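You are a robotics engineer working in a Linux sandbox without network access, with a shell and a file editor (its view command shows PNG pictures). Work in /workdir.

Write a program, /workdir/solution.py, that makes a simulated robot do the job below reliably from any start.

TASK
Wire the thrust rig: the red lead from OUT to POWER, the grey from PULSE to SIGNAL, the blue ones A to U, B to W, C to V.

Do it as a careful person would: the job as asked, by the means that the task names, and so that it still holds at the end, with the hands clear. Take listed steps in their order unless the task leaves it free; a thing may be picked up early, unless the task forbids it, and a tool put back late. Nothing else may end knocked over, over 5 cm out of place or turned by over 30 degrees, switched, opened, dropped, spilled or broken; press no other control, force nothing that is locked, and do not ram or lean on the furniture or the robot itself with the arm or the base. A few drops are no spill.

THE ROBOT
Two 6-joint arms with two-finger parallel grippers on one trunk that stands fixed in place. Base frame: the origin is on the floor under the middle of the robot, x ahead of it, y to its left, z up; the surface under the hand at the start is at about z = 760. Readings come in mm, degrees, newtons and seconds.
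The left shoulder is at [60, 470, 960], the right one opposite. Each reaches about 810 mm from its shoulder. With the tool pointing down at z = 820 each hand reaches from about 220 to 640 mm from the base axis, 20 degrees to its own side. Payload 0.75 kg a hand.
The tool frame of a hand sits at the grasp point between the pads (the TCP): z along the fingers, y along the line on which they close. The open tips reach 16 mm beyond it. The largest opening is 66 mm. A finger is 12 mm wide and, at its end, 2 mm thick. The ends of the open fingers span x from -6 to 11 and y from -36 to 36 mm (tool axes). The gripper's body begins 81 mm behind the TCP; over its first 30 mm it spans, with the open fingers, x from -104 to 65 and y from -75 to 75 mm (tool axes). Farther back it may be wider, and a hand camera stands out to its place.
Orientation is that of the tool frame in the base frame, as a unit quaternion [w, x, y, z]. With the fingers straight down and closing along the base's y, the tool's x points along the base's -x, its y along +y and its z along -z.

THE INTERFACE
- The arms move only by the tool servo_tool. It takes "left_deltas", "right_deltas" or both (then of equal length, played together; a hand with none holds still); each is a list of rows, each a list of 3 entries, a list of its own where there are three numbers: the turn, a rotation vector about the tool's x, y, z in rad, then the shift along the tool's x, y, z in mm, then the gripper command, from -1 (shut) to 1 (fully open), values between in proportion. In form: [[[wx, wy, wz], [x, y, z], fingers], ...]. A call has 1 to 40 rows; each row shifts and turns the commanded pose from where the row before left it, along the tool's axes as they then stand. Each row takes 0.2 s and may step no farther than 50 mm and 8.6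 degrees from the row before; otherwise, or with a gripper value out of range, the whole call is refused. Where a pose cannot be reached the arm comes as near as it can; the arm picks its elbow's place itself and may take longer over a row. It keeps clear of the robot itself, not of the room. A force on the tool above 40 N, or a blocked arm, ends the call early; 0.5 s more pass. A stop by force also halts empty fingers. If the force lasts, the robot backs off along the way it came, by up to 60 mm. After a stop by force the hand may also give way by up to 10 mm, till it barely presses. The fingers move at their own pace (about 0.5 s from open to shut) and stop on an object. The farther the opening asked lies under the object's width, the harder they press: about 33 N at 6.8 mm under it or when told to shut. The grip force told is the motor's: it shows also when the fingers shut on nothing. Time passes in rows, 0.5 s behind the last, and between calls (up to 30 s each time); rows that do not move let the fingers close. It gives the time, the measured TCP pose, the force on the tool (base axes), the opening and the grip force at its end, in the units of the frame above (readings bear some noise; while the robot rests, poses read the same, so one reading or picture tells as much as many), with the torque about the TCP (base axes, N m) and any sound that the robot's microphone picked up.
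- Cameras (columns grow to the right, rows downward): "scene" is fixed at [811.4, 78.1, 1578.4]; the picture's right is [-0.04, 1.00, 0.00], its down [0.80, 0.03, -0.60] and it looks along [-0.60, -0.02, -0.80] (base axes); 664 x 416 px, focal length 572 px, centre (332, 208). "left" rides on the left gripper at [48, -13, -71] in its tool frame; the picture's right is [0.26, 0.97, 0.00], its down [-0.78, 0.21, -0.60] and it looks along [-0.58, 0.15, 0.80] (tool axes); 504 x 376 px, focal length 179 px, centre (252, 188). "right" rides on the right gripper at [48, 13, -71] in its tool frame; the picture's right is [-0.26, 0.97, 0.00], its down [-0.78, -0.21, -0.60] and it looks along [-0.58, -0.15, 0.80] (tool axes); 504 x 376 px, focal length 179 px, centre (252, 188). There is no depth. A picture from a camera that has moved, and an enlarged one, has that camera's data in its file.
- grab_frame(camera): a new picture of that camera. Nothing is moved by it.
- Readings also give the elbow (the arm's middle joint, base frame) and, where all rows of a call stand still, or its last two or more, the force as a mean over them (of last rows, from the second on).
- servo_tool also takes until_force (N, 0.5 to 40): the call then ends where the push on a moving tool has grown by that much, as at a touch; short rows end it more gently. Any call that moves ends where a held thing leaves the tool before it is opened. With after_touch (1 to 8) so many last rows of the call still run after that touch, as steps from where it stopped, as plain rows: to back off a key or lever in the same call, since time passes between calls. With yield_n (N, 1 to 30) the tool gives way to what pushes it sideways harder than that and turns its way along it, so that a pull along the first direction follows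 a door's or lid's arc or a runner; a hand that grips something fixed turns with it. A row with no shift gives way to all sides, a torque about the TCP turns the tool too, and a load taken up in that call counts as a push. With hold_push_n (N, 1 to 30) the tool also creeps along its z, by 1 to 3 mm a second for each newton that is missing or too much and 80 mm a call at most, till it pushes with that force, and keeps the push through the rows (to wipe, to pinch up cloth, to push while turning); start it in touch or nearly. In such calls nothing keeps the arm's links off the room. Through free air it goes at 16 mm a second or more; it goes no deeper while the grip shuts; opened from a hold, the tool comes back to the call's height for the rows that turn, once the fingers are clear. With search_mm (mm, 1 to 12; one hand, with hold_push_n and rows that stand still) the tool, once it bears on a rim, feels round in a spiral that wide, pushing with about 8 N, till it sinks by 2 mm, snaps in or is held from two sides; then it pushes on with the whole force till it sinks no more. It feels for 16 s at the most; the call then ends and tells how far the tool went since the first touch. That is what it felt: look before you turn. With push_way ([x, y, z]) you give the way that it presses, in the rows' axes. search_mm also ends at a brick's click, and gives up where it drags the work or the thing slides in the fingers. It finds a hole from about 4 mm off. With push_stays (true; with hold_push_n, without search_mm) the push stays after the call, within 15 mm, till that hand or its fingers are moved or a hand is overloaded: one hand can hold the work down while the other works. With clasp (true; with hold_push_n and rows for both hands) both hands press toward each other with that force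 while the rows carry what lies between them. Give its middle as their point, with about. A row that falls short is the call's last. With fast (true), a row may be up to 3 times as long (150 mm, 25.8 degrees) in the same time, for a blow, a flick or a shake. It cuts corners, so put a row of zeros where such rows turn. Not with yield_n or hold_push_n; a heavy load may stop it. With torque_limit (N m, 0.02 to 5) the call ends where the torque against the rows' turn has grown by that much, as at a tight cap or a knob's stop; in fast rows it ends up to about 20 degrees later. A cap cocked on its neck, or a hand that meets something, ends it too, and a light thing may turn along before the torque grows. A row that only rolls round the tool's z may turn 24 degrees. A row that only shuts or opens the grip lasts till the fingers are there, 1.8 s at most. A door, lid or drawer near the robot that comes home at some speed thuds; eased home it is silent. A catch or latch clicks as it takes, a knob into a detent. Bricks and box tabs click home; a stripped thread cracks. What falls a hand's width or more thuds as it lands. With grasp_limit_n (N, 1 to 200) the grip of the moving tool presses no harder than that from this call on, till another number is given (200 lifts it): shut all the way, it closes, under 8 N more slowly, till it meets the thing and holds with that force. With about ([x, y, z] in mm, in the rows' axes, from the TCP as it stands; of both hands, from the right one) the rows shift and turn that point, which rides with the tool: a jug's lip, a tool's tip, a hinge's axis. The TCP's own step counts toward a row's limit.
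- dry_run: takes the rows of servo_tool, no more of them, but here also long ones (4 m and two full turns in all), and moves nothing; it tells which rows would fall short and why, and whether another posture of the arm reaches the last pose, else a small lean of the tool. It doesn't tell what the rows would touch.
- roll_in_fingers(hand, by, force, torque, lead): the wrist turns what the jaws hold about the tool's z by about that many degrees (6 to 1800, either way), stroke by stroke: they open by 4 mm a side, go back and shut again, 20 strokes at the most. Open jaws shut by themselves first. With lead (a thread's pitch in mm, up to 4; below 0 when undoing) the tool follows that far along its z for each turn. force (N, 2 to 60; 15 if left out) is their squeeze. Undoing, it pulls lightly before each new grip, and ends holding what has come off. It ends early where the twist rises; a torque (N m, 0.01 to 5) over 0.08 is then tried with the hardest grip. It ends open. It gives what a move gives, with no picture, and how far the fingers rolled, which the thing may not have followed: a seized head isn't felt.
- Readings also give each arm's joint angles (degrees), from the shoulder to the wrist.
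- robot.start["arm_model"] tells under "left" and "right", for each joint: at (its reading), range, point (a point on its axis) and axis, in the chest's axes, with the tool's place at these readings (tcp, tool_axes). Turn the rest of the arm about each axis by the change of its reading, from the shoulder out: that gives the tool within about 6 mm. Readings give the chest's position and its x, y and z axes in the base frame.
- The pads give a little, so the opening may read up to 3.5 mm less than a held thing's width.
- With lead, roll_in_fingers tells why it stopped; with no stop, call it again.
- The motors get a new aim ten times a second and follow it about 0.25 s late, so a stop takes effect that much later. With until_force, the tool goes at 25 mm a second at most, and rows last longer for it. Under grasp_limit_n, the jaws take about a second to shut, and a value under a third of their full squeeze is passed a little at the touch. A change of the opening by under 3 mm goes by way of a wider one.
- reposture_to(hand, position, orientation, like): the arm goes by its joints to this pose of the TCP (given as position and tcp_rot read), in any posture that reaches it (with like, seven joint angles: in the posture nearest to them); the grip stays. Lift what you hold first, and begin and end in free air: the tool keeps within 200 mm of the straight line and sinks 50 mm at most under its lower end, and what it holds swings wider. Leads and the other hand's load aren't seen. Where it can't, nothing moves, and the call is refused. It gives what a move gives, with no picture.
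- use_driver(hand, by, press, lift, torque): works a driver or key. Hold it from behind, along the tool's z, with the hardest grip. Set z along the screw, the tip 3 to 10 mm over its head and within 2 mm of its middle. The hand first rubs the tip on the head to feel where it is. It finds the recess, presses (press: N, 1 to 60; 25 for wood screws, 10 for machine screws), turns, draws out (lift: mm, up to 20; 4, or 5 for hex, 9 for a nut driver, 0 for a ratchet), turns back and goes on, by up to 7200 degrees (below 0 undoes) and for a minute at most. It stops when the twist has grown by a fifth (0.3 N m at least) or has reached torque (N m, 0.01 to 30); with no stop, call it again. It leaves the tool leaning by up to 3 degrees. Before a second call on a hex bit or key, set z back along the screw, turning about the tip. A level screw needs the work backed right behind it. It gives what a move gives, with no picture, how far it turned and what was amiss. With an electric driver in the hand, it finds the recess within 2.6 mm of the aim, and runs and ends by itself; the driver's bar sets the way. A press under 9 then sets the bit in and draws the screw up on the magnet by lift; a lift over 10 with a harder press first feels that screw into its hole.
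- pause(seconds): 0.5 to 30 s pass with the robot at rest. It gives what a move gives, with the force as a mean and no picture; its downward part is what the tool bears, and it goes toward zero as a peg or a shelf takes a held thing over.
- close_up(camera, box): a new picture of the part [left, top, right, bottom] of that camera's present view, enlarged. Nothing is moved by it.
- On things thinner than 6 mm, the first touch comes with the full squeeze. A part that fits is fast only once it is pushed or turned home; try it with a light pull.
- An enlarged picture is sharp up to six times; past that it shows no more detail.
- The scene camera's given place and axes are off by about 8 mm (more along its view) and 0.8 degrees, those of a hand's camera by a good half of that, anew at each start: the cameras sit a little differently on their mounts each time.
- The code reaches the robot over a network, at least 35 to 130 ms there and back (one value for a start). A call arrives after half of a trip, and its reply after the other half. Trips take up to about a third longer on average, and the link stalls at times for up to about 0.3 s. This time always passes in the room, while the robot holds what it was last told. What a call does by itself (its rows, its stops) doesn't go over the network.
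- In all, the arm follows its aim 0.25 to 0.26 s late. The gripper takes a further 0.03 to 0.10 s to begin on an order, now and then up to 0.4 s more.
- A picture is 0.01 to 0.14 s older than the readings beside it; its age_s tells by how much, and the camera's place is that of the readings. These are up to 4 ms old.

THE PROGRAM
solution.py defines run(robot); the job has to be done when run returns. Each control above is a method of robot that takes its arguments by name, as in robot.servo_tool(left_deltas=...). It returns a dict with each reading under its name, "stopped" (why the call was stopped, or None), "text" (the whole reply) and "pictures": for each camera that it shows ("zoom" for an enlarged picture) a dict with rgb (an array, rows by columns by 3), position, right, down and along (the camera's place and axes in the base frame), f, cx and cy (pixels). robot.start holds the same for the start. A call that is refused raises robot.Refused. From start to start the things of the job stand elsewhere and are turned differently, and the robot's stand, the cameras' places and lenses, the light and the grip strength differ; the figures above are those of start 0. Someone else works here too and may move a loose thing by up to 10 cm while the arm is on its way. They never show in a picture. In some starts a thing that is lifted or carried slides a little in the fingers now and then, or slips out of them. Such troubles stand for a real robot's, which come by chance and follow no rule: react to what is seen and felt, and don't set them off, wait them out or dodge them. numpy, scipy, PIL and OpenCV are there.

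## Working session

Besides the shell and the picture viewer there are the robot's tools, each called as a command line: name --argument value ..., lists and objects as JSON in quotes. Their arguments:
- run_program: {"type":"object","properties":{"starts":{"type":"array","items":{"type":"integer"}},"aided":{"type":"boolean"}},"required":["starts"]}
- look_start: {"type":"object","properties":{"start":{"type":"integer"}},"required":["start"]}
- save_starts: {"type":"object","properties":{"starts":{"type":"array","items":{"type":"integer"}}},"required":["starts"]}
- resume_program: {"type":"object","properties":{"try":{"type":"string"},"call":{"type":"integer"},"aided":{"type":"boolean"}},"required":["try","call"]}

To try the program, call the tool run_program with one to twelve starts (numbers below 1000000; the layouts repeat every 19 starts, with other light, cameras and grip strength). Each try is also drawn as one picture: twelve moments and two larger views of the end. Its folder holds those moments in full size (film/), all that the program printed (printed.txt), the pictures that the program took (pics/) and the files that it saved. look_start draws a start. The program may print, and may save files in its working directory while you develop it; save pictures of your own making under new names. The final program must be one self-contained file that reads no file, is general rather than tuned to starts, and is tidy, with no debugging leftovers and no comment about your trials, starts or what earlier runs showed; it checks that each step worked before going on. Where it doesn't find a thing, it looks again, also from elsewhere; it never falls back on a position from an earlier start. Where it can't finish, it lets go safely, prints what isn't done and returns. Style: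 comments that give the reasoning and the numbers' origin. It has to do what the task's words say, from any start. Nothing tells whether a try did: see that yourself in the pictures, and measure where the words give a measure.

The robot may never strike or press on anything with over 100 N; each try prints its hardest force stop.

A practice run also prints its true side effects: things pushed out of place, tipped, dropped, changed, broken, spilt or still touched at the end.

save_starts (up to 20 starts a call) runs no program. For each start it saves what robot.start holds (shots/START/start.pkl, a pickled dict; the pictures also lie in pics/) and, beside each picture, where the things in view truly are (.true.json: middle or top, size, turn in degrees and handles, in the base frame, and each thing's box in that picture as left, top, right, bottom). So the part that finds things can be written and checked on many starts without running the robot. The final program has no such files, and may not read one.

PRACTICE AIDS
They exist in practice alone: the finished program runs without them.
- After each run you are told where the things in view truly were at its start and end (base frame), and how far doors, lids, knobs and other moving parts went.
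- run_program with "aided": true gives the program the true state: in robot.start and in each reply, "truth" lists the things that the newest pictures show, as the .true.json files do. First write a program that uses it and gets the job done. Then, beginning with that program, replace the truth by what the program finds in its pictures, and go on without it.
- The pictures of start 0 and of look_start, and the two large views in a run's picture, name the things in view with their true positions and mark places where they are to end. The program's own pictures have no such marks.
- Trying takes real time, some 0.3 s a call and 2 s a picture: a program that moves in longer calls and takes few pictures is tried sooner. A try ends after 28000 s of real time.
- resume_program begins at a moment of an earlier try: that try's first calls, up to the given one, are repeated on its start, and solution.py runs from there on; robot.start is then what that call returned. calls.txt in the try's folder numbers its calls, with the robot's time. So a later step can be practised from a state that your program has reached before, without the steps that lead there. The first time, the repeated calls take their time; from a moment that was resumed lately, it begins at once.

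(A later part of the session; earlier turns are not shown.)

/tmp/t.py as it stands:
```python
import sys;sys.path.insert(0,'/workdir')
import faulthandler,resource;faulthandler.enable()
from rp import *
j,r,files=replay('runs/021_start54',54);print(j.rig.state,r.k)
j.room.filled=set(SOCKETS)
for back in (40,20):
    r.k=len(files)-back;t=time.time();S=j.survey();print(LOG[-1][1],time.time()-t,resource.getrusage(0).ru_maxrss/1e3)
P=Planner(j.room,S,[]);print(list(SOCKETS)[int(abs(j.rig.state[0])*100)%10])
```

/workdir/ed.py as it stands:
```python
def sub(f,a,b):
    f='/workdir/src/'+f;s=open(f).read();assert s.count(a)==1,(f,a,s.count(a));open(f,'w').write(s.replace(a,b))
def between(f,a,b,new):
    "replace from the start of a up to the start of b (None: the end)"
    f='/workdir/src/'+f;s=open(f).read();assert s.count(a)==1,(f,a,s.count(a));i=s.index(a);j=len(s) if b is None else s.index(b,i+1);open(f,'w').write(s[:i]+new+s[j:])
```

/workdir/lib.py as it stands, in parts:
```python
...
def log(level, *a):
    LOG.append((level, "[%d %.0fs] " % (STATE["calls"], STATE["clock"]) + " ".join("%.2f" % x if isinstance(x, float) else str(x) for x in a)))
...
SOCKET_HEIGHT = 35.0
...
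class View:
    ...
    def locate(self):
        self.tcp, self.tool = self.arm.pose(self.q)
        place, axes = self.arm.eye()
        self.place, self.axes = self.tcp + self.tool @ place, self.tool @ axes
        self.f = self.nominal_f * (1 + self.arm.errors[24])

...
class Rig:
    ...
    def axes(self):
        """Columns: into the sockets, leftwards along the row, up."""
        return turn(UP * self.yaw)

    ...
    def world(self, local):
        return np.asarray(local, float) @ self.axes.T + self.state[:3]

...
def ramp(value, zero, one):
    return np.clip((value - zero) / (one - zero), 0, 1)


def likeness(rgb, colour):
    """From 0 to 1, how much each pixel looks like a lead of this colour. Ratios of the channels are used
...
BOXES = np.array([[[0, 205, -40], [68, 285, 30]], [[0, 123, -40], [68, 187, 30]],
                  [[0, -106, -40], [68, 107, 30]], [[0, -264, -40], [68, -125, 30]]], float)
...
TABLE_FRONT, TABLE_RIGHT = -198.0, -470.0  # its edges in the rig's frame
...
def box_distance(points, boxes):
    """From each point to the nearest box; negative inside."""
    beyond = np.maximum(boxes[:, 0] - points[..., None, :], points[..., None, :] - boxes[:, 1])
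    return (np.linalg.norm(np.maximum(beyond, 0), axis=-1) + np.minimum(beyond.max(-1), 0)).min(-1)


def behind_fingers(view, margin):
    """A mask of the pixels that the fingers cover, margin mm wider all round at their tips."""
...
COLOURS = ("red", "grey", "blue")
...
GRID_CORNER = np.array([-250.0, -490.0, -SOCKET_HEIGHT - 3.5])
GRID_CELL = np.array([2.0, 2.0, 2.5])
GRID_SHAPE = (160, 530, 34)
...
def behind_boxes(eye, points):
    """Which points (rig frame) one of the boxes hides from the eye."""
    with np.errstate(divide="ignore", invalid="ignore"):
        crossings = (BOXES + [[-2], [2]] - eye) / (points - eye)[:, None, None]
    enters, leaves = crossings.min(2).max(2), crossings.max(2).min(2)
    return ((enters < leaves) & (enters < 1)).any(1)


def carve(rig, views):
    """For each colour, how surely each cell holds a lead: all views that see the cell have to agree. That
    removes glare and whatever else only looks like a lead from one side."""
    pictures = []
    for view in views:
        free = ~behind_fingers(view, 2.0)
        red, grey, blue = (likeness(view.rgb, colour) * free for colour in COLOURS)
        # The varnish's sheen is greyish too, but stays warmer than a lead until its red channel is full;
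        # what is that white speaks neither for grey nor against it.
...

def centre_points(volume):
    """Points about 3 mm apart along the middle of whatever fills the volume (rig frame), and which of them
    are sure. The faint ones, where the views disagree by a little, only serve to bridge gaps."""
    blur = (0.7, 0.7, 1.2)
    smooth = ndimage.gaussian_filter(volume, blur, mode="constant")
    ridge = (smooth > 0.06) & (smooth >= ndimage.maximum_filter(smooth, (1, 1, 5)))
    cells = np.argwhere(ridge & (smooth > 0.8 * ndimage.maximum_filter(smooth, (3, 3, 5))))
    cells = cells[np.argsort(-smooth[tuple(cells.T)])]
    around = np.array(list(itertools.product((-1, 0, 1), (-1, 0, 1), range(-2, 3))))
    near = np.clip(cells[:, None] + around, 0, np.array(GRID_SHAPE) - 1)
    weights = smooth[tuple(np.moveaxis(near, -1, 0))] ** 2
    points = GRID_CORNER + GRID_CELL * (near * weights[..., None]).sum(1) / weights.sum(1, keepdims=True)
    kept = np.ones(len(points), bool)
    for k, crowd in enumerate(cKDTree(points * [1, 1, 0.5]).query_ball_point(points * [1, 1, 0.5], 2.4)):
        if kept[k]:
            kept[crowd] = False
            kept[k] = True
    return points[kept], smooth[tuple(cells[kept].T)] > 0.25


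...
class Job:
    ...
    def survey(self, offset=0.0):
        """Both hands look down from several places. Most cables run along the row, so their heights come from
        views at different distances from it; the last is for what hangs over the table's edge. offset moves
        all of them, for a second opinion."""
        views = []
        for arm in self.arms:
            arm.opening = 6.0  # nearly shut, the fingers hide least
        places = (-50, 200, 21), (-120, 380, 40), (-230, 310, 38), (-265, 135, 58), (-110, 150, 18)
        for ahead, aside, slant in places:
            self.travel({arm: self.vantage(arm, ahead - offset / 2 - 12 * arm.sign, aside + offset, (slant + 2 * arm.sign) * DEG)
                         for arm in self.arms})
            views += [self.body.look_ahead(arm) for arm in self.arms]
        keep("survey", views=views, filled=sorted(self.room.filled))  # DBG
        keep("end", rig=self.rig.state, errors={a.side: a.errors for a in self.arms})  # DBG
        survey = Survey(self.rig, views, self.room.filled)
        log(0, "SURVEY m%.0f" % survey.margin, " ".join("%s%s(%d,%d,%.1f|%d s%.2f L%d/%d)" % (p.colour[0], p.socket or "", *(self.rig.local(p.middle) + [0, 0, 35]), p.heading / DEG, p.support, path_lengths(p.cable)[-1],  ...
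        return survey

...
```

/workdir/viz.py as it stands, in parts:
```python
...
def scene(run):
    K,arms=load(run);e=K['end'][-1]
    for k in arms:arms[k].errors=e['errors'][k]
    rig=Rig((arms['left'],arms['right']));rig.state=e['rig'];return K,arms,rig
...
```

```bash
cd /workdir && cp lib.py /tmp/lib_old.py && cat > /tmp/e.py <<'E'
import sys,re;sys.path.insert(0,'/workdir')
from ed import *
f='60_survey.py'
between(f,"def carve(","def centre_points",'''def evidence(view):
    """Six channels from 0 to 1: red, grey, blue, not behind a finger, thin, too bright to tell."""
    free = ~behind_fingers(view, 2.0)
    red, grey, blue = (likeness(view.rgb, colour) * free for colour in COLOURS)
    # The varnish's sheen is greyish too, but stays warmer than a lead until its red channel is full;
    # what is that white speaks neither for grey nor against it.
    r, _, b = np.moveaxis(view.rgb.astype(np.float32), -1, 0)
    grey *= ramp((b + 8) / (r + 8), 0.78, 0.88)
    white = grey * ramp(r, 243, 251)
    level = cv2.blur(r, (2, 2))
    thin = ramp(cv2.morphologyEx(level, cv2.MORPH_TOPHAT, np.ones((11, 11))) / (level + 8), 0.1, 0.2)
    picture = np.dstack([red, grey - white, blue, free, thin, white]).astype(np.float32)
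    return np.maximum(picture, 0.5 * cv2.dilate(picture, np.ones((3, 3))))  # poses are a pixel off


def carve_level(rig, pictures, level):
    """For each colour, how surely each cell at one height holds a lead: all views that see the cell have to
    agree. That removes glare and whatever else only looks like a lead from one side."""
    corner, maps = GRID_CORNER + GRID_CELL * [0, 0, level], {}
    for view, picture in pictures.items():
        lens = np.array([[view.f, 0, view.centre[0]], [0, view.f, view.centre[1]], [0, 0, 1]]) @ view.axes.T
        plane = np.column_stack([rig.axes[:, 1] * GRID_CELL[1], rig.axes[:, 0] * GRID_CELL[0], rig.world(corner) - view.place])
        maps[view] = cv2.warpPerspective(picture, lens @ plane, GRID_SHAPE[1::-1], flags=cv2.INTER_LINEAR | cv2.WARP_INVERSE_MAP)
    rows, columns = np.nonzero(sum(np.maximum(np.maximum(m[..., 0], m[..., 1]), m[..., 2]) for m in maps.values()) > 1)
    local = corner + np.column_stack([rows, columns, 0 * rows]) * GRID_CELL
    beside = local[:, 0] > -2
    yes, no = np.zeros((2, 3, len(local)))
    for view, seen_there in maps.items():
        *likes, seen, thin, white = seen_there[rows, columns].T
        # Beyond the table's edge all is grey; there only what is thin and brighter than its ground counts.
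        likes[1] *= np.maximum(thin, local[:, 0] > TABLE_FRONT + 0.6 * (corner[2] + SOCKET_HEIGHT))
        weight = ramp(np.linalg.norm(local - rig.local(view.place), axis=1), 560, 480)
        weight[beside] *= ~behind_boxes(rig.local(view.place), local[beside])
        yes += weight * likes
        no += weight * (seen - np.maximum(likes, 0.8 * np.max(likes, 0)))  # another lead may lie in front
        no[1] -= 0.9 * weight * np.minimum(white, seen - likes[1])
    # Grey cannot be told from the boxes' tops, nor from the motor's stand.
    yes *= box_distance(local, BOXES) > 2
    yes[1] *= (box_distance(local * [1, 1, 0], BOXES) > 4) & (box_distance(local, BOXES[3:]) > 30) & (local[:, 1] > -300)
    sure = np.zeros((3,) + GRID_SHAPE[:2], np.float32)
    sure[:, rows, columns] = ramp(yes / (yes + no + 1e-6), 0.55, 0.9) * ramp(yes, 1.2, 2.0)
    return sure


def carve(rig, views):
    pictures = {view: evidence(view) for view in views}
    return dict(zip(COLOURS, np.stack([carve_level(rig, pictures, level) for level in range(GRID_SHAPE[2])], -1)))


''')
sub('80_job.py','log(0, "SURVEY m%.0f" % survey.margin,','log(0, "SURVEY m%.0f rss%d" % (survey.margin, __import__("resource").getrusage(0).ru_maxrss / 1e3),')
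E
python3 /tmp/e.py; python3 build.py dbg; python3 /tmp/t.py | tail -12; cat > /tmp/t2.py <<'E'
import sys;sys.path.insert(0,'/workdir');sys.path.insert(0,'/tmp')
from viz import *
import lib_old
K,arms,rig=scene('runs/021_start52');s=K['survey'][0]
for v in s['views']:v.locate()
a=carve(rig,s['views']);b=lib_old.carve(rig,s['views'])
for c in a:print(c,a[c].sum(),b[c].sum(),np.abs(a[c]-b[c]).sum())
E
python3 /tmp/t2.py
```

```text
1.0-1.0 behind_fingers 133
1.0-11.8 carve 335
11.8-13.0 find_plugs 214
13.0-13.2 centre_points 211
13.2-13.2 pair 173
13.2-14.9 find_plugs 187
14.9-15.0 centre_points 213
15.1-15.1 pair 213
15.1-19.0 find_plugs 188
19.1-19.3 centre_points 213
19.3-19.3 pair 213
2 4.12.0
red 3340.4424 3331.754 18.519375
grey 6237.3467 6245.8037 37.208893
blue 7817.535 7818.6396 31.658768
```

```bash
cd /workdir && C=4 python3 sv.py y=480,-20 021_start51 82 227 263 438 021_start52 227 265 301 337 021_start53 82 240 277 313
```

```text
(no output)
```

View /workdir/v/m.png

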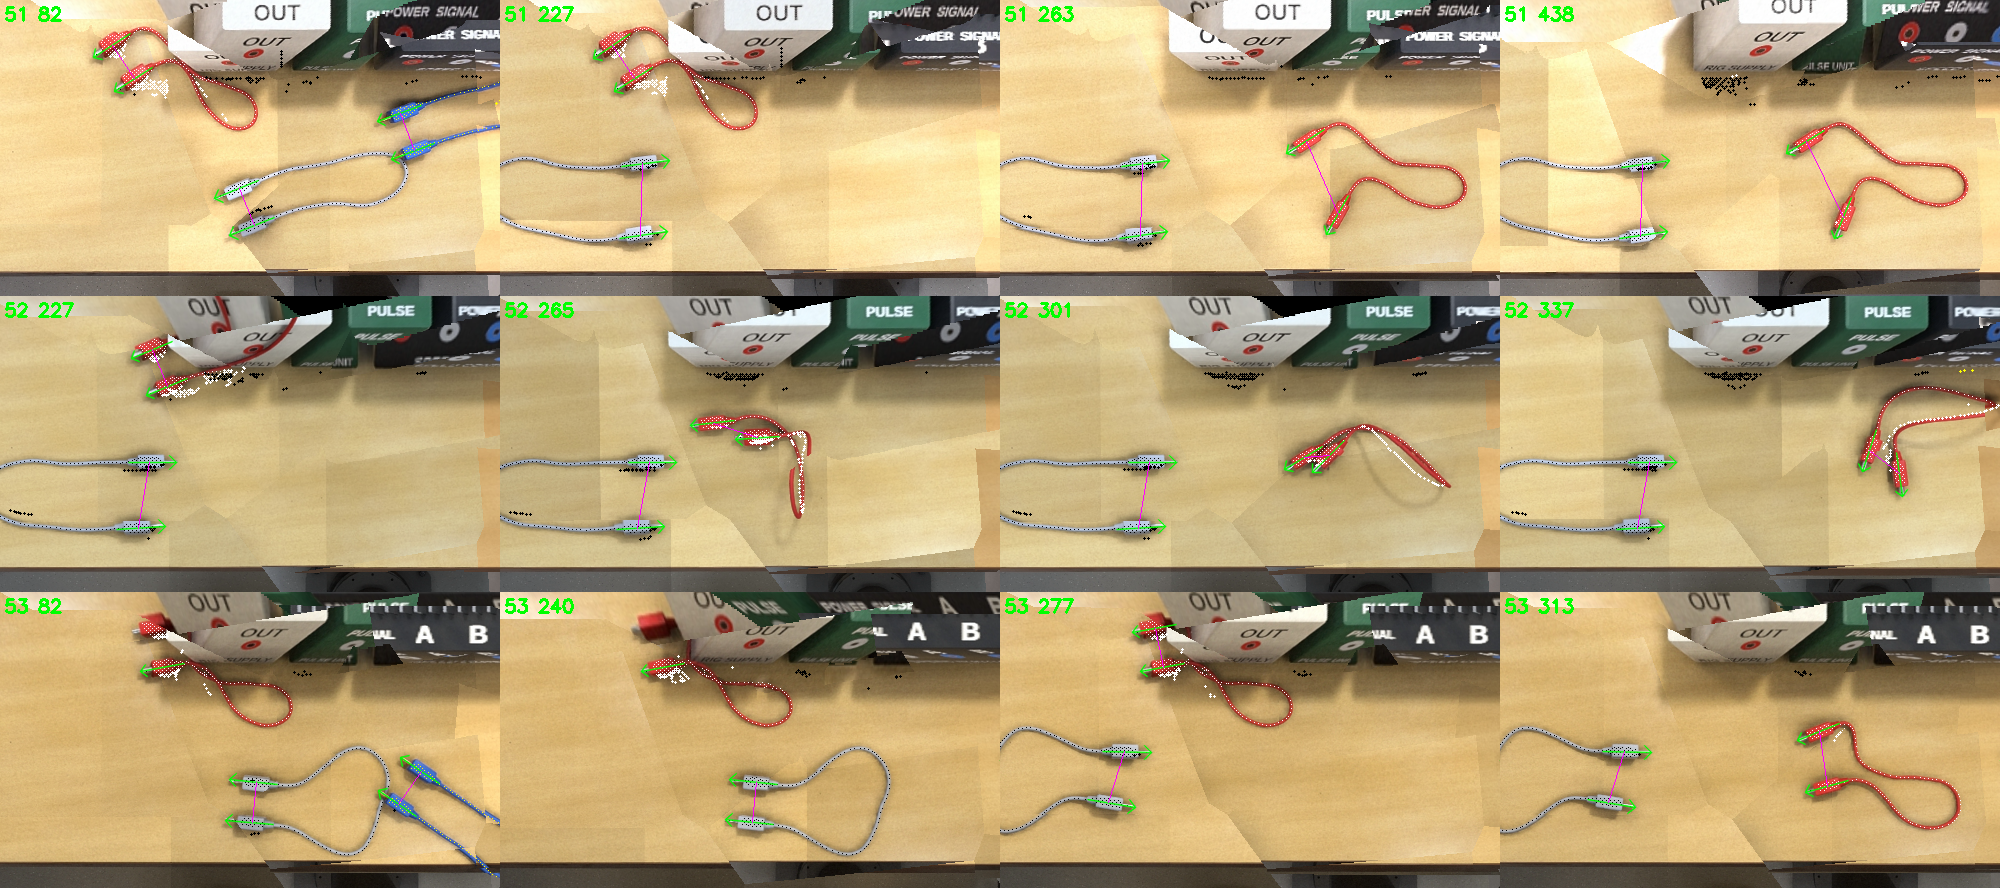

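```bash
cd /workdir; python3 ist.py '021*[0-35-9]'; cat ins.py | head -30; python3 ins.py '021*[0-35-9]' | grep -i "POWER" | cut -c1-220
```

```text
red left first 15 / 20 later 4 / 17 pin n 17 [-0.09  0.14] [0.66 0.76] entry [ 0.06 -0.09] [0.33 0.54] pre [-0.1   0.17 -0.22] [0.67 0.67 0.62] {'0': 15, '4': 1, '1': 2, '5': 1}
   miss pre [(0.4, -1.1, None), (-0.1, 0.2, 0.0), (0.1, -0.3, -0.4), (0.4, -0.7, None), (0.7, -0.2, 3.0)]
grey left first 20 / 24 later 4 / 4 pin n 21 [-0.11 -0.4 ] [0.27 0.39] entry [-0.22  0.08] [0.52 0.62] pre [0.21 0.13 0.07] [0.75 0.72 0.7 ] {'0': 20, '1': 4}
   miss pre [(-0.7, 0.7, 0.2), (-0.0, -0.0, -0.2), (0.2, 0.5, -0.5), (1.1, -1.3, None)]
blue left first 2 / 2 later 0 / 0 pin n 2 [-0.12 -0.49] [0.02 0.29] entry [-0.25  0.5 ] [0.06 0.08] pre [-0.53  0.86 -0.56] [0.21 0.14 0.12] {'0': 2}
   miss pre []
blue right first 66 / 69 later 3 / 4 pin n 65 [ 0.22 -0.04] [0.28 0.4 ] entry [0.03 0.07] [0.43 0.47] pre [ 0.05 -0.   -0.19] [1.68 0.73 0.58] {'0': 66, '1': 2, '2': 1}
   miss pre [(-1.5, -1.2, 0.4), (-0.2, -0.4, 0.4), (-0.4, -0.3, 0.2)]
"""ins.py run-glob : one line per insertion attempt"""
import sys,re,glob
for d in sorted(sum([glob.glob('runs/'+a) for a in sys.argv[1:]],[])):
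    cur=[]
    def out(res):
        if not cur:return
        pre=[c for c in cur if c[0]<0];post=[c for c in cur if c[0]>0]
        if post:print(d[5:].replace('_start','/'),post[0][5],res,'pin',pin,'pre',pre[-1][2],'|',' '.join('%.1f'%c[2][0] for c in post),'|',post[-1][2][1:],'ang',post[-1][3],'dF',[round(a-b) for a,b in zip(post[-1][4],pre[-1][4])])
        cur.clear()
    for l in open(d+'/log.txt'):
        if ' advance ' in l:
            g=re.findall(r'\[([^\]]*)\]',l);v=[[round(float(x),1) for x in s.split()] for s in g[1:5]]
            cur.append((v[0][0],0,v[1],v[2],v[3],g[0].split()[0]))
            if v[0][0]==-8:cur.pop();out('MISS')
        elif '] pin ' in l:pin=None if 'pin None' in l else [round(float(x),1) for x in re.findall(r'\[([^\]]*)\]',l)[1].split()][1:]
        elif 'SEATED' in l:out(' '.join(l.split()[4:]))
        elif 'TROUBLE' in l:out('TROUBLE')
021/49 367 POWER 0 pin [-0.1, -0.2] pre [-1.8, 0.1, -0.0] | 2.8 3.9 5.0 5.5 6.2 8.4 10.3 | [0.4, 1.2] ang [0.4, -0.3, -0.1] dF [-15, -8, -9]
021/50 349 POWER 4 pin [-0.4, 0.2] pre [-1.7, 1.6, -1.9] | 3.0 4.2 5.1 10.8 | [0.0, 0.5] ang [-0.5, -0.0, 0.6] dF [6, -28, -8]
021/53 508 POWER 0 pin [-0.5, -0.1] pre [-0.5, -1.3, 0.8] | 2.3 4.4 4.6 4.6 7.5 11.2 | [0.1, -0.4] ang [-0.6, 0.2, -1.6] dF [-5, -21, -8]
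021/53 1016 POWER 0 pin [-0.5, -0.3] pre [-1.9, -0.2, -0.5] | 9.7 9.6 8.3 3.2 5.3 5.5 10.2 11.7 | [0.3, -1.0] ang [-0.2, -0.0, 0.6] dF [-9, -18, -4]
021/55 245 POWER 0 pin [-0.1, -0.4] pre [-1.6, 0.2, -0.0] | 2.5 4.1 4.3 5.1 10.5 | [0.9, -0.0] ang [0.2, 0.3, 0.6] dF [4, -21, -4]
021/56 332 POWER 0 pin [0.0, -0.2] pre [-1.3, -0.4, 0.2] | 1.5 4.0 5.7 5.7 6.6 10.4 | [0.8, 1.0] ang [0.4, 0.5, 0.9] dF [-10, -13, -6]Traceback (most recent call last):
  File "/workdir/ins.py", line 17, in <module>
    elif 'TROUBLE' in l:out('TROUBLE')
                        ~~~^^^^^^^^^^^
  File "/workdir/ins.py", line 8, in out
    if post:print(d[5:].replace('_start','/'),post[0][5],res,'pin',pin,'pre',pre[-1][2],'|',' '.join('%.1f'%c[2][0] for c in post),'|',post[-1][2][1:],'ang',post[-1][3],'dF',[round(a-b) for a,b in zip(post[-1][4],pre[-1][4])])
                                                                             ~~~^^^^
IndexError: list index out of range
```

```bash
cd /workdir && cat > ins.py <<'E'
"""ins.py run-glob [names]: one line per insertion attempt (only plugs that needed several unless ALL=1)"""
import sys,re,glob,os
for d in sorted(glob.glob('runs/'+sys.argv[1])):
    if not os.path.exists(d+'/log.txt'):continue
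    cur=[];lines=[];pin=held=name=None
    def out(res):
        pre=[c for c in cur if c[0]<0];post=[c for c in cur if c[0]>0]
        if post and pre:lines.append(' '.join(map(str,(d[-2:],post[0][5],name,res,'held',held,'pin',pin,'aim',post[0][1],'pre',pre[-1][2],'stub',post[0][2][1:],'|',' '.join('%.1f'%c[2][0] for c in post),'|',post[-1][2][1:],'ang',post[-1][3]))).replace(', ',' '))
        cur.clear()
    def flush():
        if (len(lines)>1 or os.environ.get('ALL')) and (len(sys.argv)<3 or name in sys.argv[2:]):print('\n'.join(lines))
        lines.clear()
    for l in open(d+'/log.txt'):
        if ' advance ' in l:
            g=re.findall(r'\[([^\]]*)\]',l);v=[[round(float(x),1) for x in s.split()] for s in g[1:5]]
            cur.append((v[0][0],v[0][1:],v[1],v[2],v[3],g[0].split()[0]))
            if v[0][0]==-8:cur.pop();out('MISS')
        elif '] pin ' in l:pin=None if 'pin None' in l else [round(float(x),1) for x in re.findall(r'\[([^\]]*)\]',l)[1].split()][1:]
        elif '] held ' in l:held=[round(float(x),1) for x in re.findall(r'\[([^\]]*)\]',l)[1].split()]
        elif '] PLUG ' in l or '] PUSH ' in l:out('?');flush();name=l.split()[4]
        elif 'SEATED' in l:out('OK')
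        elif 'TROUBLE' in l:out('TROUBLE')
    flush()
E
python3 ins.py '021*' POWER OUT
```

```text
50 294 POWER MISS held [0.3 0.1 1.1] pin None aim [0.0 0.0] pre [-2.4 0.4 -1.1] stub [-1.0 -1.3] | 2.1 3.2 3.4 | [-0.6 -1.2] ang [0.6 0.5 -0.3]
50 307 POWER MISS held [0.3 0.1 1.6] pin [-0.3 0.5] aim [0.0 0.2] pre [-1.0 0.3 -0.1] stub [0.0 0.9] | 2.7 3.9 4.1 | [-0.5 0.2] ang [0.3 0.3 -0.4]
50 321 POWER MISS held [0.1 0.4 0.4] pin [-0.3 0.1] aim [0.0 -0.2] pre [-1.7 0.1 -0.5] stub [0.0 0.5] | 1.8 2.9 3.2 | [-0.7 -0.4] ang [1.1 1.1 -0.5]
50 335 POWER MISS held [0.2 0.4 0.8] pin [-0.3 -0.1] aim [0.2 -0.6] pre [-0.6 0.5 -1.0] stub [0.0 -0.3] | 2.3 2.6 4.0 | [-0.5 -0.4] ang [0.5 0.2 0.5]
50 349 POWER OK held [0.2 0.3 0.5] pin [-0.4 0.2] aim [0.4 -1.0] pre [-1.7 1.6 -1.9] stub [-0.0 -0.2] | 3.0 4.2 5.1 10.8 | [0.0 0.5] ang [-0.5 -0.0 0.6]
53 381 POWER MISS held [0.1 0.0 0.8] pin [-0.0 0.0] aim [0.0 0.0] pre [-1.4 -0.1 0.2] stub [-0.2 0.1] | 2.0 3.1 4.0 | [-0.4 -0.3] ang [0.6 0.5 0.9]
53 394 POWER MISS held [0.3 0.0 1.1] pin [-0.0 -0.2] aim [0.2 -0.2] pre [-1.2 0.6 0.7] stub [-0.0 0.3] | 2.2 3.4 3.5 | [-0.2 0.1] ang [-0.0 0.5 0.5]
53 407 POWER MISS held [0.3 0.1 0.5] pin [-0.1 -0.4] aim [0.2 -0.8] pre [-1.3 -0.8 -1.3] stub [-0.4 -1.1] | 2.4 3.1 3.5 | [0.1 -0.8] ang [-0.2 0.6 -0.3]
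53 420 POWER MISS held [0.4 0.1 1.3] pin None aim [0.0 2.0] pre [-1.2 0.1 1.4] stub [0.0 0.8] | 2.2 3.8 4.0 | [0.1 0.7] ang [0.3 0.6 0.3]
53 433 POWER MISS held [0.1 -0.0 0.2] pin [-0.1 -0.8] aim [0.6 -0.8] pre [-0.3 2.5 -0.2] stub [-0.1 -0.2] | 2.3 3.9 4.0 | [0.0 -0.1] ang [0.9 0.6 0.6]
53 446 POWER MISS held [0.4 0.1 0.8] pin [-0.3 -1.0] aim [0.6 -1.6] pre [-0.8 0.7 -3.2] stub [0.3 -1.7] | 3.1 3.2 | [-0.1 -0.9] ang [0.4 0.5 -0.5]
53 458 POWER TROUBLE held [0.5 0.2 1.6] pin [-0.2 -1.0] aim [0.0 2.0] pre [-1.8 1.1 0.7] stub [1.2 0.8] | 2.7 4.0 4.1 | [0.3 0.3] ang [1.4 0.8 0.0]
57 331 POWER MISS held [0.6 -0.2 0.3] pin [-0.1 -0.4] aim [0.0 0.0] pre [-1.1 0.1 -0.3] stub [0.0 0.1] | 3.0 4.1 | [0.2 0.1] ang [0.8 0.4 0.6]
57 343 POWER OK held [0.4 0.1 0.4] pin [-0.1 -0.6] aim [0.0 -0.4] pre [-1.4 0.0 0.0] stub [-0.1 0.1] | 3.4 5.2 5.6 6.9 10.6 | [0.6 0.5] ang [0.2 0.4 0.8]
59 296 POWER MISS held [0.6 0.2 0.1] pin None aim [0.0 0.0] pre [-0.8 0.4 -0.7] stub [-0.3 -0.2] | 2.4 4.0 4.1 | [-0.5 -0.2] ang [0.3 -0.2 0.0]
59 309 POWER OK held [0.3 0.0 -0.1] pin [-0.2 -0.2] aim [0.2 0.2] pre [0.2 -0.5 1.3] stub [-0.6 0.0] | 3.2 4.2 5.5 9.6 | [-0.2 0.4] ang [-0.5 -0.4 0.5]
60 332 POWER MISS held [0.4 0.3 0.6] pin [2.2 3.0] aim [0.0 0.0] pre [-1.4 0.7 -0.2] stub [-0.3 -0.2] | 1.2 0.7 | [-1.3 -3.9] ang [0.5 0.7 -0.1]
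60 344 POWER MISS held [-0.3 -2.2 -1.8] pin [2.5 3.0] aim [0.2 0.4] pre [-1.2 0.7 0.8] stub [0.8 0.5] | 1.5 0.8 | [-4.1 -3.0] ang [0.6 1.3 -0.4]
60 357 POWER MISS held [-0.4 -2.2 -1.7] pin [2.5 3.0] aim [-0.2 0.4] pre [-1.4 -0.3 -1.1] stub [-1.5 -0.9] | 0.6 0.0 | [-3.2 -1.5] ang [-0.6 0.0 -0.6]
60 369 POWER MISS held [-0.5 -2.2 -1.8] pin None aim [-0.4 1.6] pre [-1.8 -1.5 0.9] stub [-0.2 1.5] | 1.6 3.5 3.5 | [-0.2 1.4] ang [0.1 1.0 0.1]
60 383 POWER MISS held [0.0 0.0 0.0] pin None aim [0.4 -1.6] pre [-1.1 0.2 -1.8] stub [0.1 -2.0] | -0.1 -0.2 | [-3.4 -5.1] ang [0.3 1.0 0.2]
60 395 POWER OK held [0.2 0.1 -0.1] pin None aim [1.2 -1.0] pre [-1.6 1.7 -0.6] stub [-0.5 -0.9] | 1.2 4.8 4.9 5.3 9.0 | [0.0 0.4] ang [0.8 1.2 1.1]
```

```bash
cd /workdir && python3 ins.py '021*' SIGNAL PULSE A B C U V W | sed 's/ pre.*stub/ stub/'; ALL=1 python3 ins.py '021*' | grep OK | awk -F'|' '{split($1,a," ");n=split($2,b," ");print a[3],b[1],b[2],b[3],b[n]}' | sort | awk '{s[$1]=s[$1]" | "$2" "$3" "$4" "$5} END{for(k in s)print k,s[k]}' | cut -c1-230; cat nv.py | head -5; python3 nv.py held,near 021_start60 320 360
```

```text
50 398 SIGNAL MISS held [0.2 -0.0 0.7] pin [-0.4 0.2] aim [0.0 0.0] stub [0.1 -0.6] | 1.8 0.4 | [1.5 -6.1] ang [0.6 1.6 0.1]
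50 410 SIGNAL OK held [0.2 0.2 0.7] pin [-0.2 -0.4] aim [0.0 0.4] stub [-0.1 0.4] | 2.8 4.1 4.5 8.0 11.0 13.2 14.2 | [-0.8 0.6] ang [1.2 -0.0 -2.2]
50 615 B MISS held [1.0 0.0 0.8] pin [0.1 0.4] aim [0.0 0.0] stub [0.2 -2.9] | -0.4 -0.3 | [0.2 -4.8] ang [-0.8 1.3 0.4]
50 627 B OK held [0.1 0.0 -0.1] pin [-0.1 0.0] aim [0.0 0.0] stub [0.4 0.3] | 2.7 4.7 5.0 6.7 10.5 | [0.7 0.4] ang [-0.0 -0.5 0.8]
50 816 V MISS held [0.8 0.1 -0.3] pin [0.0 0.4] aim [0.0 0.0] stub [0.4 -2.3] | 0.5 0.3 | [-1.3 -5.7] ang [-0.5 1.1 -1.1]
50 828 V MISS held [0.2 -0.0 0.5] pin [-0.1 0.4] aim [0.0 0.0] stub [0.1 -2.1] | 0.7 0.6 | [-1.6 -5.7] ang [-0.7 1.4 -0.6]
50 840 V OK held [0.1 0.2 -0.3] pin [-0.1 0.2] aim [0.0 0.2] stub [-0.1 -0.9] | 1.0 4.7 5.2 6.8 8.0 11.3 | [0.5 0.1] ang [0.5 -0.5 0.9]
56 641 W MISS held [0.3 -0.0 -0.2] pin [0.1 0.2] aim [0.0 0.0] stub [-0.1 -0.1] | 1.8 2.7 3.8 | [-0.1 -0.4] ang [-0.3 0.4 -0.1]
56 655 W OK held [0.2 -0.1 0.2] pin [0.1 0.4] aim [0.0 0.2] stub [0.2 0.2] | 2.5 5.1 5.9 7.9 10.1 12.6 | [-0.3 0.3] ang [0.3 -0.8 -0.5]
58 382 SIGNAL MISS held [0.3 0.1 3.2] pin [-0.1 -0.2] aim [0.0 0.0] stub [-0.2 0.7] | 2.9 4.1 | [-0.3 0.6] ang [-0.2 0.2 -0.2]
58 394 SIGNAL OK held [0.3 -0.1 0.4] pin [0.0 -0.6] aim [0.0 -0.4] stub [-0.1 -1.1] | 1.0 4.1 4.3 7.2 9.8 12.7 | [-0.5 0.6] ang [-1.2 -0.5 -0.3]
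59 358 SIGNAL MISS held [-0.5 0.1 -0.4] pin [-0.4 -0.5] aim [0.0 0.0] stub [-0.3 0.2] | 2.3 0.9 | [-1.0 -3.4] ang [0.5 0.4 -0.4]
59 370 SIGNAL OK held [0.5 0.2 0.8] pin [-0.3 -1.2] aim [0.2 -0.4] stub [-0.3 -0.3] | 2.9 5.4 9.3 10.9 15.0 | [-0.7 -0.4] ang [-0.8 -1.6 0.3]
60 446 SIGNAL MISS held [-0.4 -0.2 0.5] pin None aim [0.0 0.0] stub [-0.0 -1.6] | -0.2 -0.5 | [-1.1 -5.0] ang [0.6 0.8 0.4]
60 458 SIGNAL OK held [0.1 -0.0 -0.4] pin None aim [0.0 0.4] stub [-0.9 -0.0] | 0.8 6.3 7.3 9.3 13.2 | [0.1 1.3] ang [-0.7 -0.7 -0.3]
PULSE  | 1.5 4.7 7.4 12.5 | 1.7 6.3 7.5 14.3 | 2.0 2.6 4.8 13.4 | 2.0 5.6 7.0 14.2 | 2.2 6.9 7.4 14.5 | 2.4 5.0 6.6 15.2 | 2.7 5.6 7.1 15.7 | 2.8 4.1 6.1 15.9 | 3.2 5.9 8.9 15.6 | 3.2 6.7 8.8 15.0 | 3.2 6.7 9.3 13.5 | 4.4 7.7 8.3 
A  | 0.2 5.1 5.3 11.9 | 0.7 4.9 5.4 11.5 | 2.0 3.5 5.0 11.3 | 2.0 4.7 5.9 13.2 | 2.0 5.4 5.5 12.9 | 2.7 3.7 5.7 12.7 | 2.9 4.8 7.4 13.8 | 2.9 5.9 7.1 12.5 | 3.4 5.7 7.3 12.2 | 3.5 5.0 7.0 13.4
B  | 0.7 4.8 4.9 11.8 | 2.3 3.9 5.0 13.4 | 2.6 3.4 5.8 14.3 | 2.7 3.0 4.6 13.4 | 2.7 4.4 4.6 12.0 | 2.7 4.7 5.0 10.5 | 2.7 5.5 5.6 12.4 | 2.8 5.0 5.3 12.0 | 3.1 4.3 7.2 11.9 | 3.7 6.2 6.8 13.2 | 4.0 6.5 8.2 13.4
C  | 1.5 5.9 5.9 11.7 | 1.6 4.6 5.8 12.3 | 2.4 4.7 7.3 14.6 | 2.8 3.4 6.4 13.2 | 2.8 4.2 5.3 10.9 | 2.8 6.2 6.6 12.1 | 3.0 5.8 6.9 12.2 | 3.1 4.5 6.3 12.1 | 3.3 5.6 8.0 14.1 | 3.8 6.4 7.4 13.5 | 3.9 6.6 7.7 13.6
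OUT  | 2.4 4.4 5.0 10.3 | 2.5 5.3 5.6 8.8 | 2.7 4.4 4.9 10.3 | 2.8 4.4 5.9 10.5 | 2.8 4.8 5.2 10.3 | 3.0 4.7 5.2 9.2 | 3.0 5.1 6.1 12.1 | 3.4 5.9 6.7 10.7 | 3.7 5.2 6.2 10.9
U  | 0.7 5.2 5.6 12.3 | 1.4 4.6 5.4 12.5 | 1.4 5.5 6.3 10.7 | 1.9 4.7 6.1 12.8 | 2.2 5.6 6.1 11.8 | 2.6 3.2 6.0 12.1 | 2.6 4.4 6.1 12.6 | 2.6 4.8 5.5 12.1 | 2.6 5.7 6.0 12.1 | 2.7 3.9 4.9 13.0 | 3.5 4.8 6.7 13.2 | 3.6 6.5 7.4 13.2
V  | 0.9 4.6 5.4 12.3 | 1.0 4.7 5.2 11.3 | 2.5 3.3 5.5 12.1 | 3.0 4.4 6.7 13.0 | 3.0 4.6 7.8 13.2 | 3.0 4.7 6.9 12.7 | 3.1 5.8 6.8 12.6 | 3.2 6.0 7.1 12.4 | 3.3 6.0 7.2 12.5 | 3.4 5.6 7.4 12.1 | 3.5 6.4 8.1 13.4 | 3.8 6.4 8.1 13.3
W  | 1.5 5.7 6.4 12.2 | 1.7 3.1 6.5 13.2 | 2.1 4.1 4.9 11.7 | 2.1 4.6 5.0 11.8 | 2.2 3.6 6.0 13.4 | 2.3 4.1 4.9 12.7 | 2.5 5.1 5.9 12.6 | 2.7 5.7 6.6 13.0 | 2.8 3.6 6.0 12.7 | 3.2 6.1 7.8 12.7 | 3.6 6.1 8.0 13.2 | 3.9 6.8 8.4 12.8
SIGNAL  | 0.8 6.3 7.3 13.2 | 1.0 4.1 4.3 12.7 | 1.4 5.9 6.3 14.0 | 1.5 5.3 5.3 13.8 | 1.7 5.2 5.9 14.1 | 2.4 4.4 5.0 14.8 | 2.8 4.1 4.5 14.2 | 2.9 5.4 9.3 15.0 | 3.2 6.2 8.2 13.9 | 3.3 5.2 8.3 15.3 | 3.9 6.8 8.6 14.3
POWER  | 1.2 4.8 4.9 9.0 | 1.5 4.0 5.7 10.4 | 1.6 4.0 4.2 9.8 | 2.3 4.4 4.6 11.2 | 2.5 4.1 4.3 10.5 | 2.8 3.9 5.0 10.3 | 3.0 4.2 5.1 10.8 | 3.2 4.2 5.5 9.6 | 3.2 5.3 5.5 11.7 | 3.4 5.2 5.6 10.6
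"""nv.py tag[,tag] run from to [run from to ...]: kept close views"""
import sys
from viz import *
A=sys.argv[2:];ims=[]
for run,a,b in zip(A[::3],A[1::3],A[2::3]):
```

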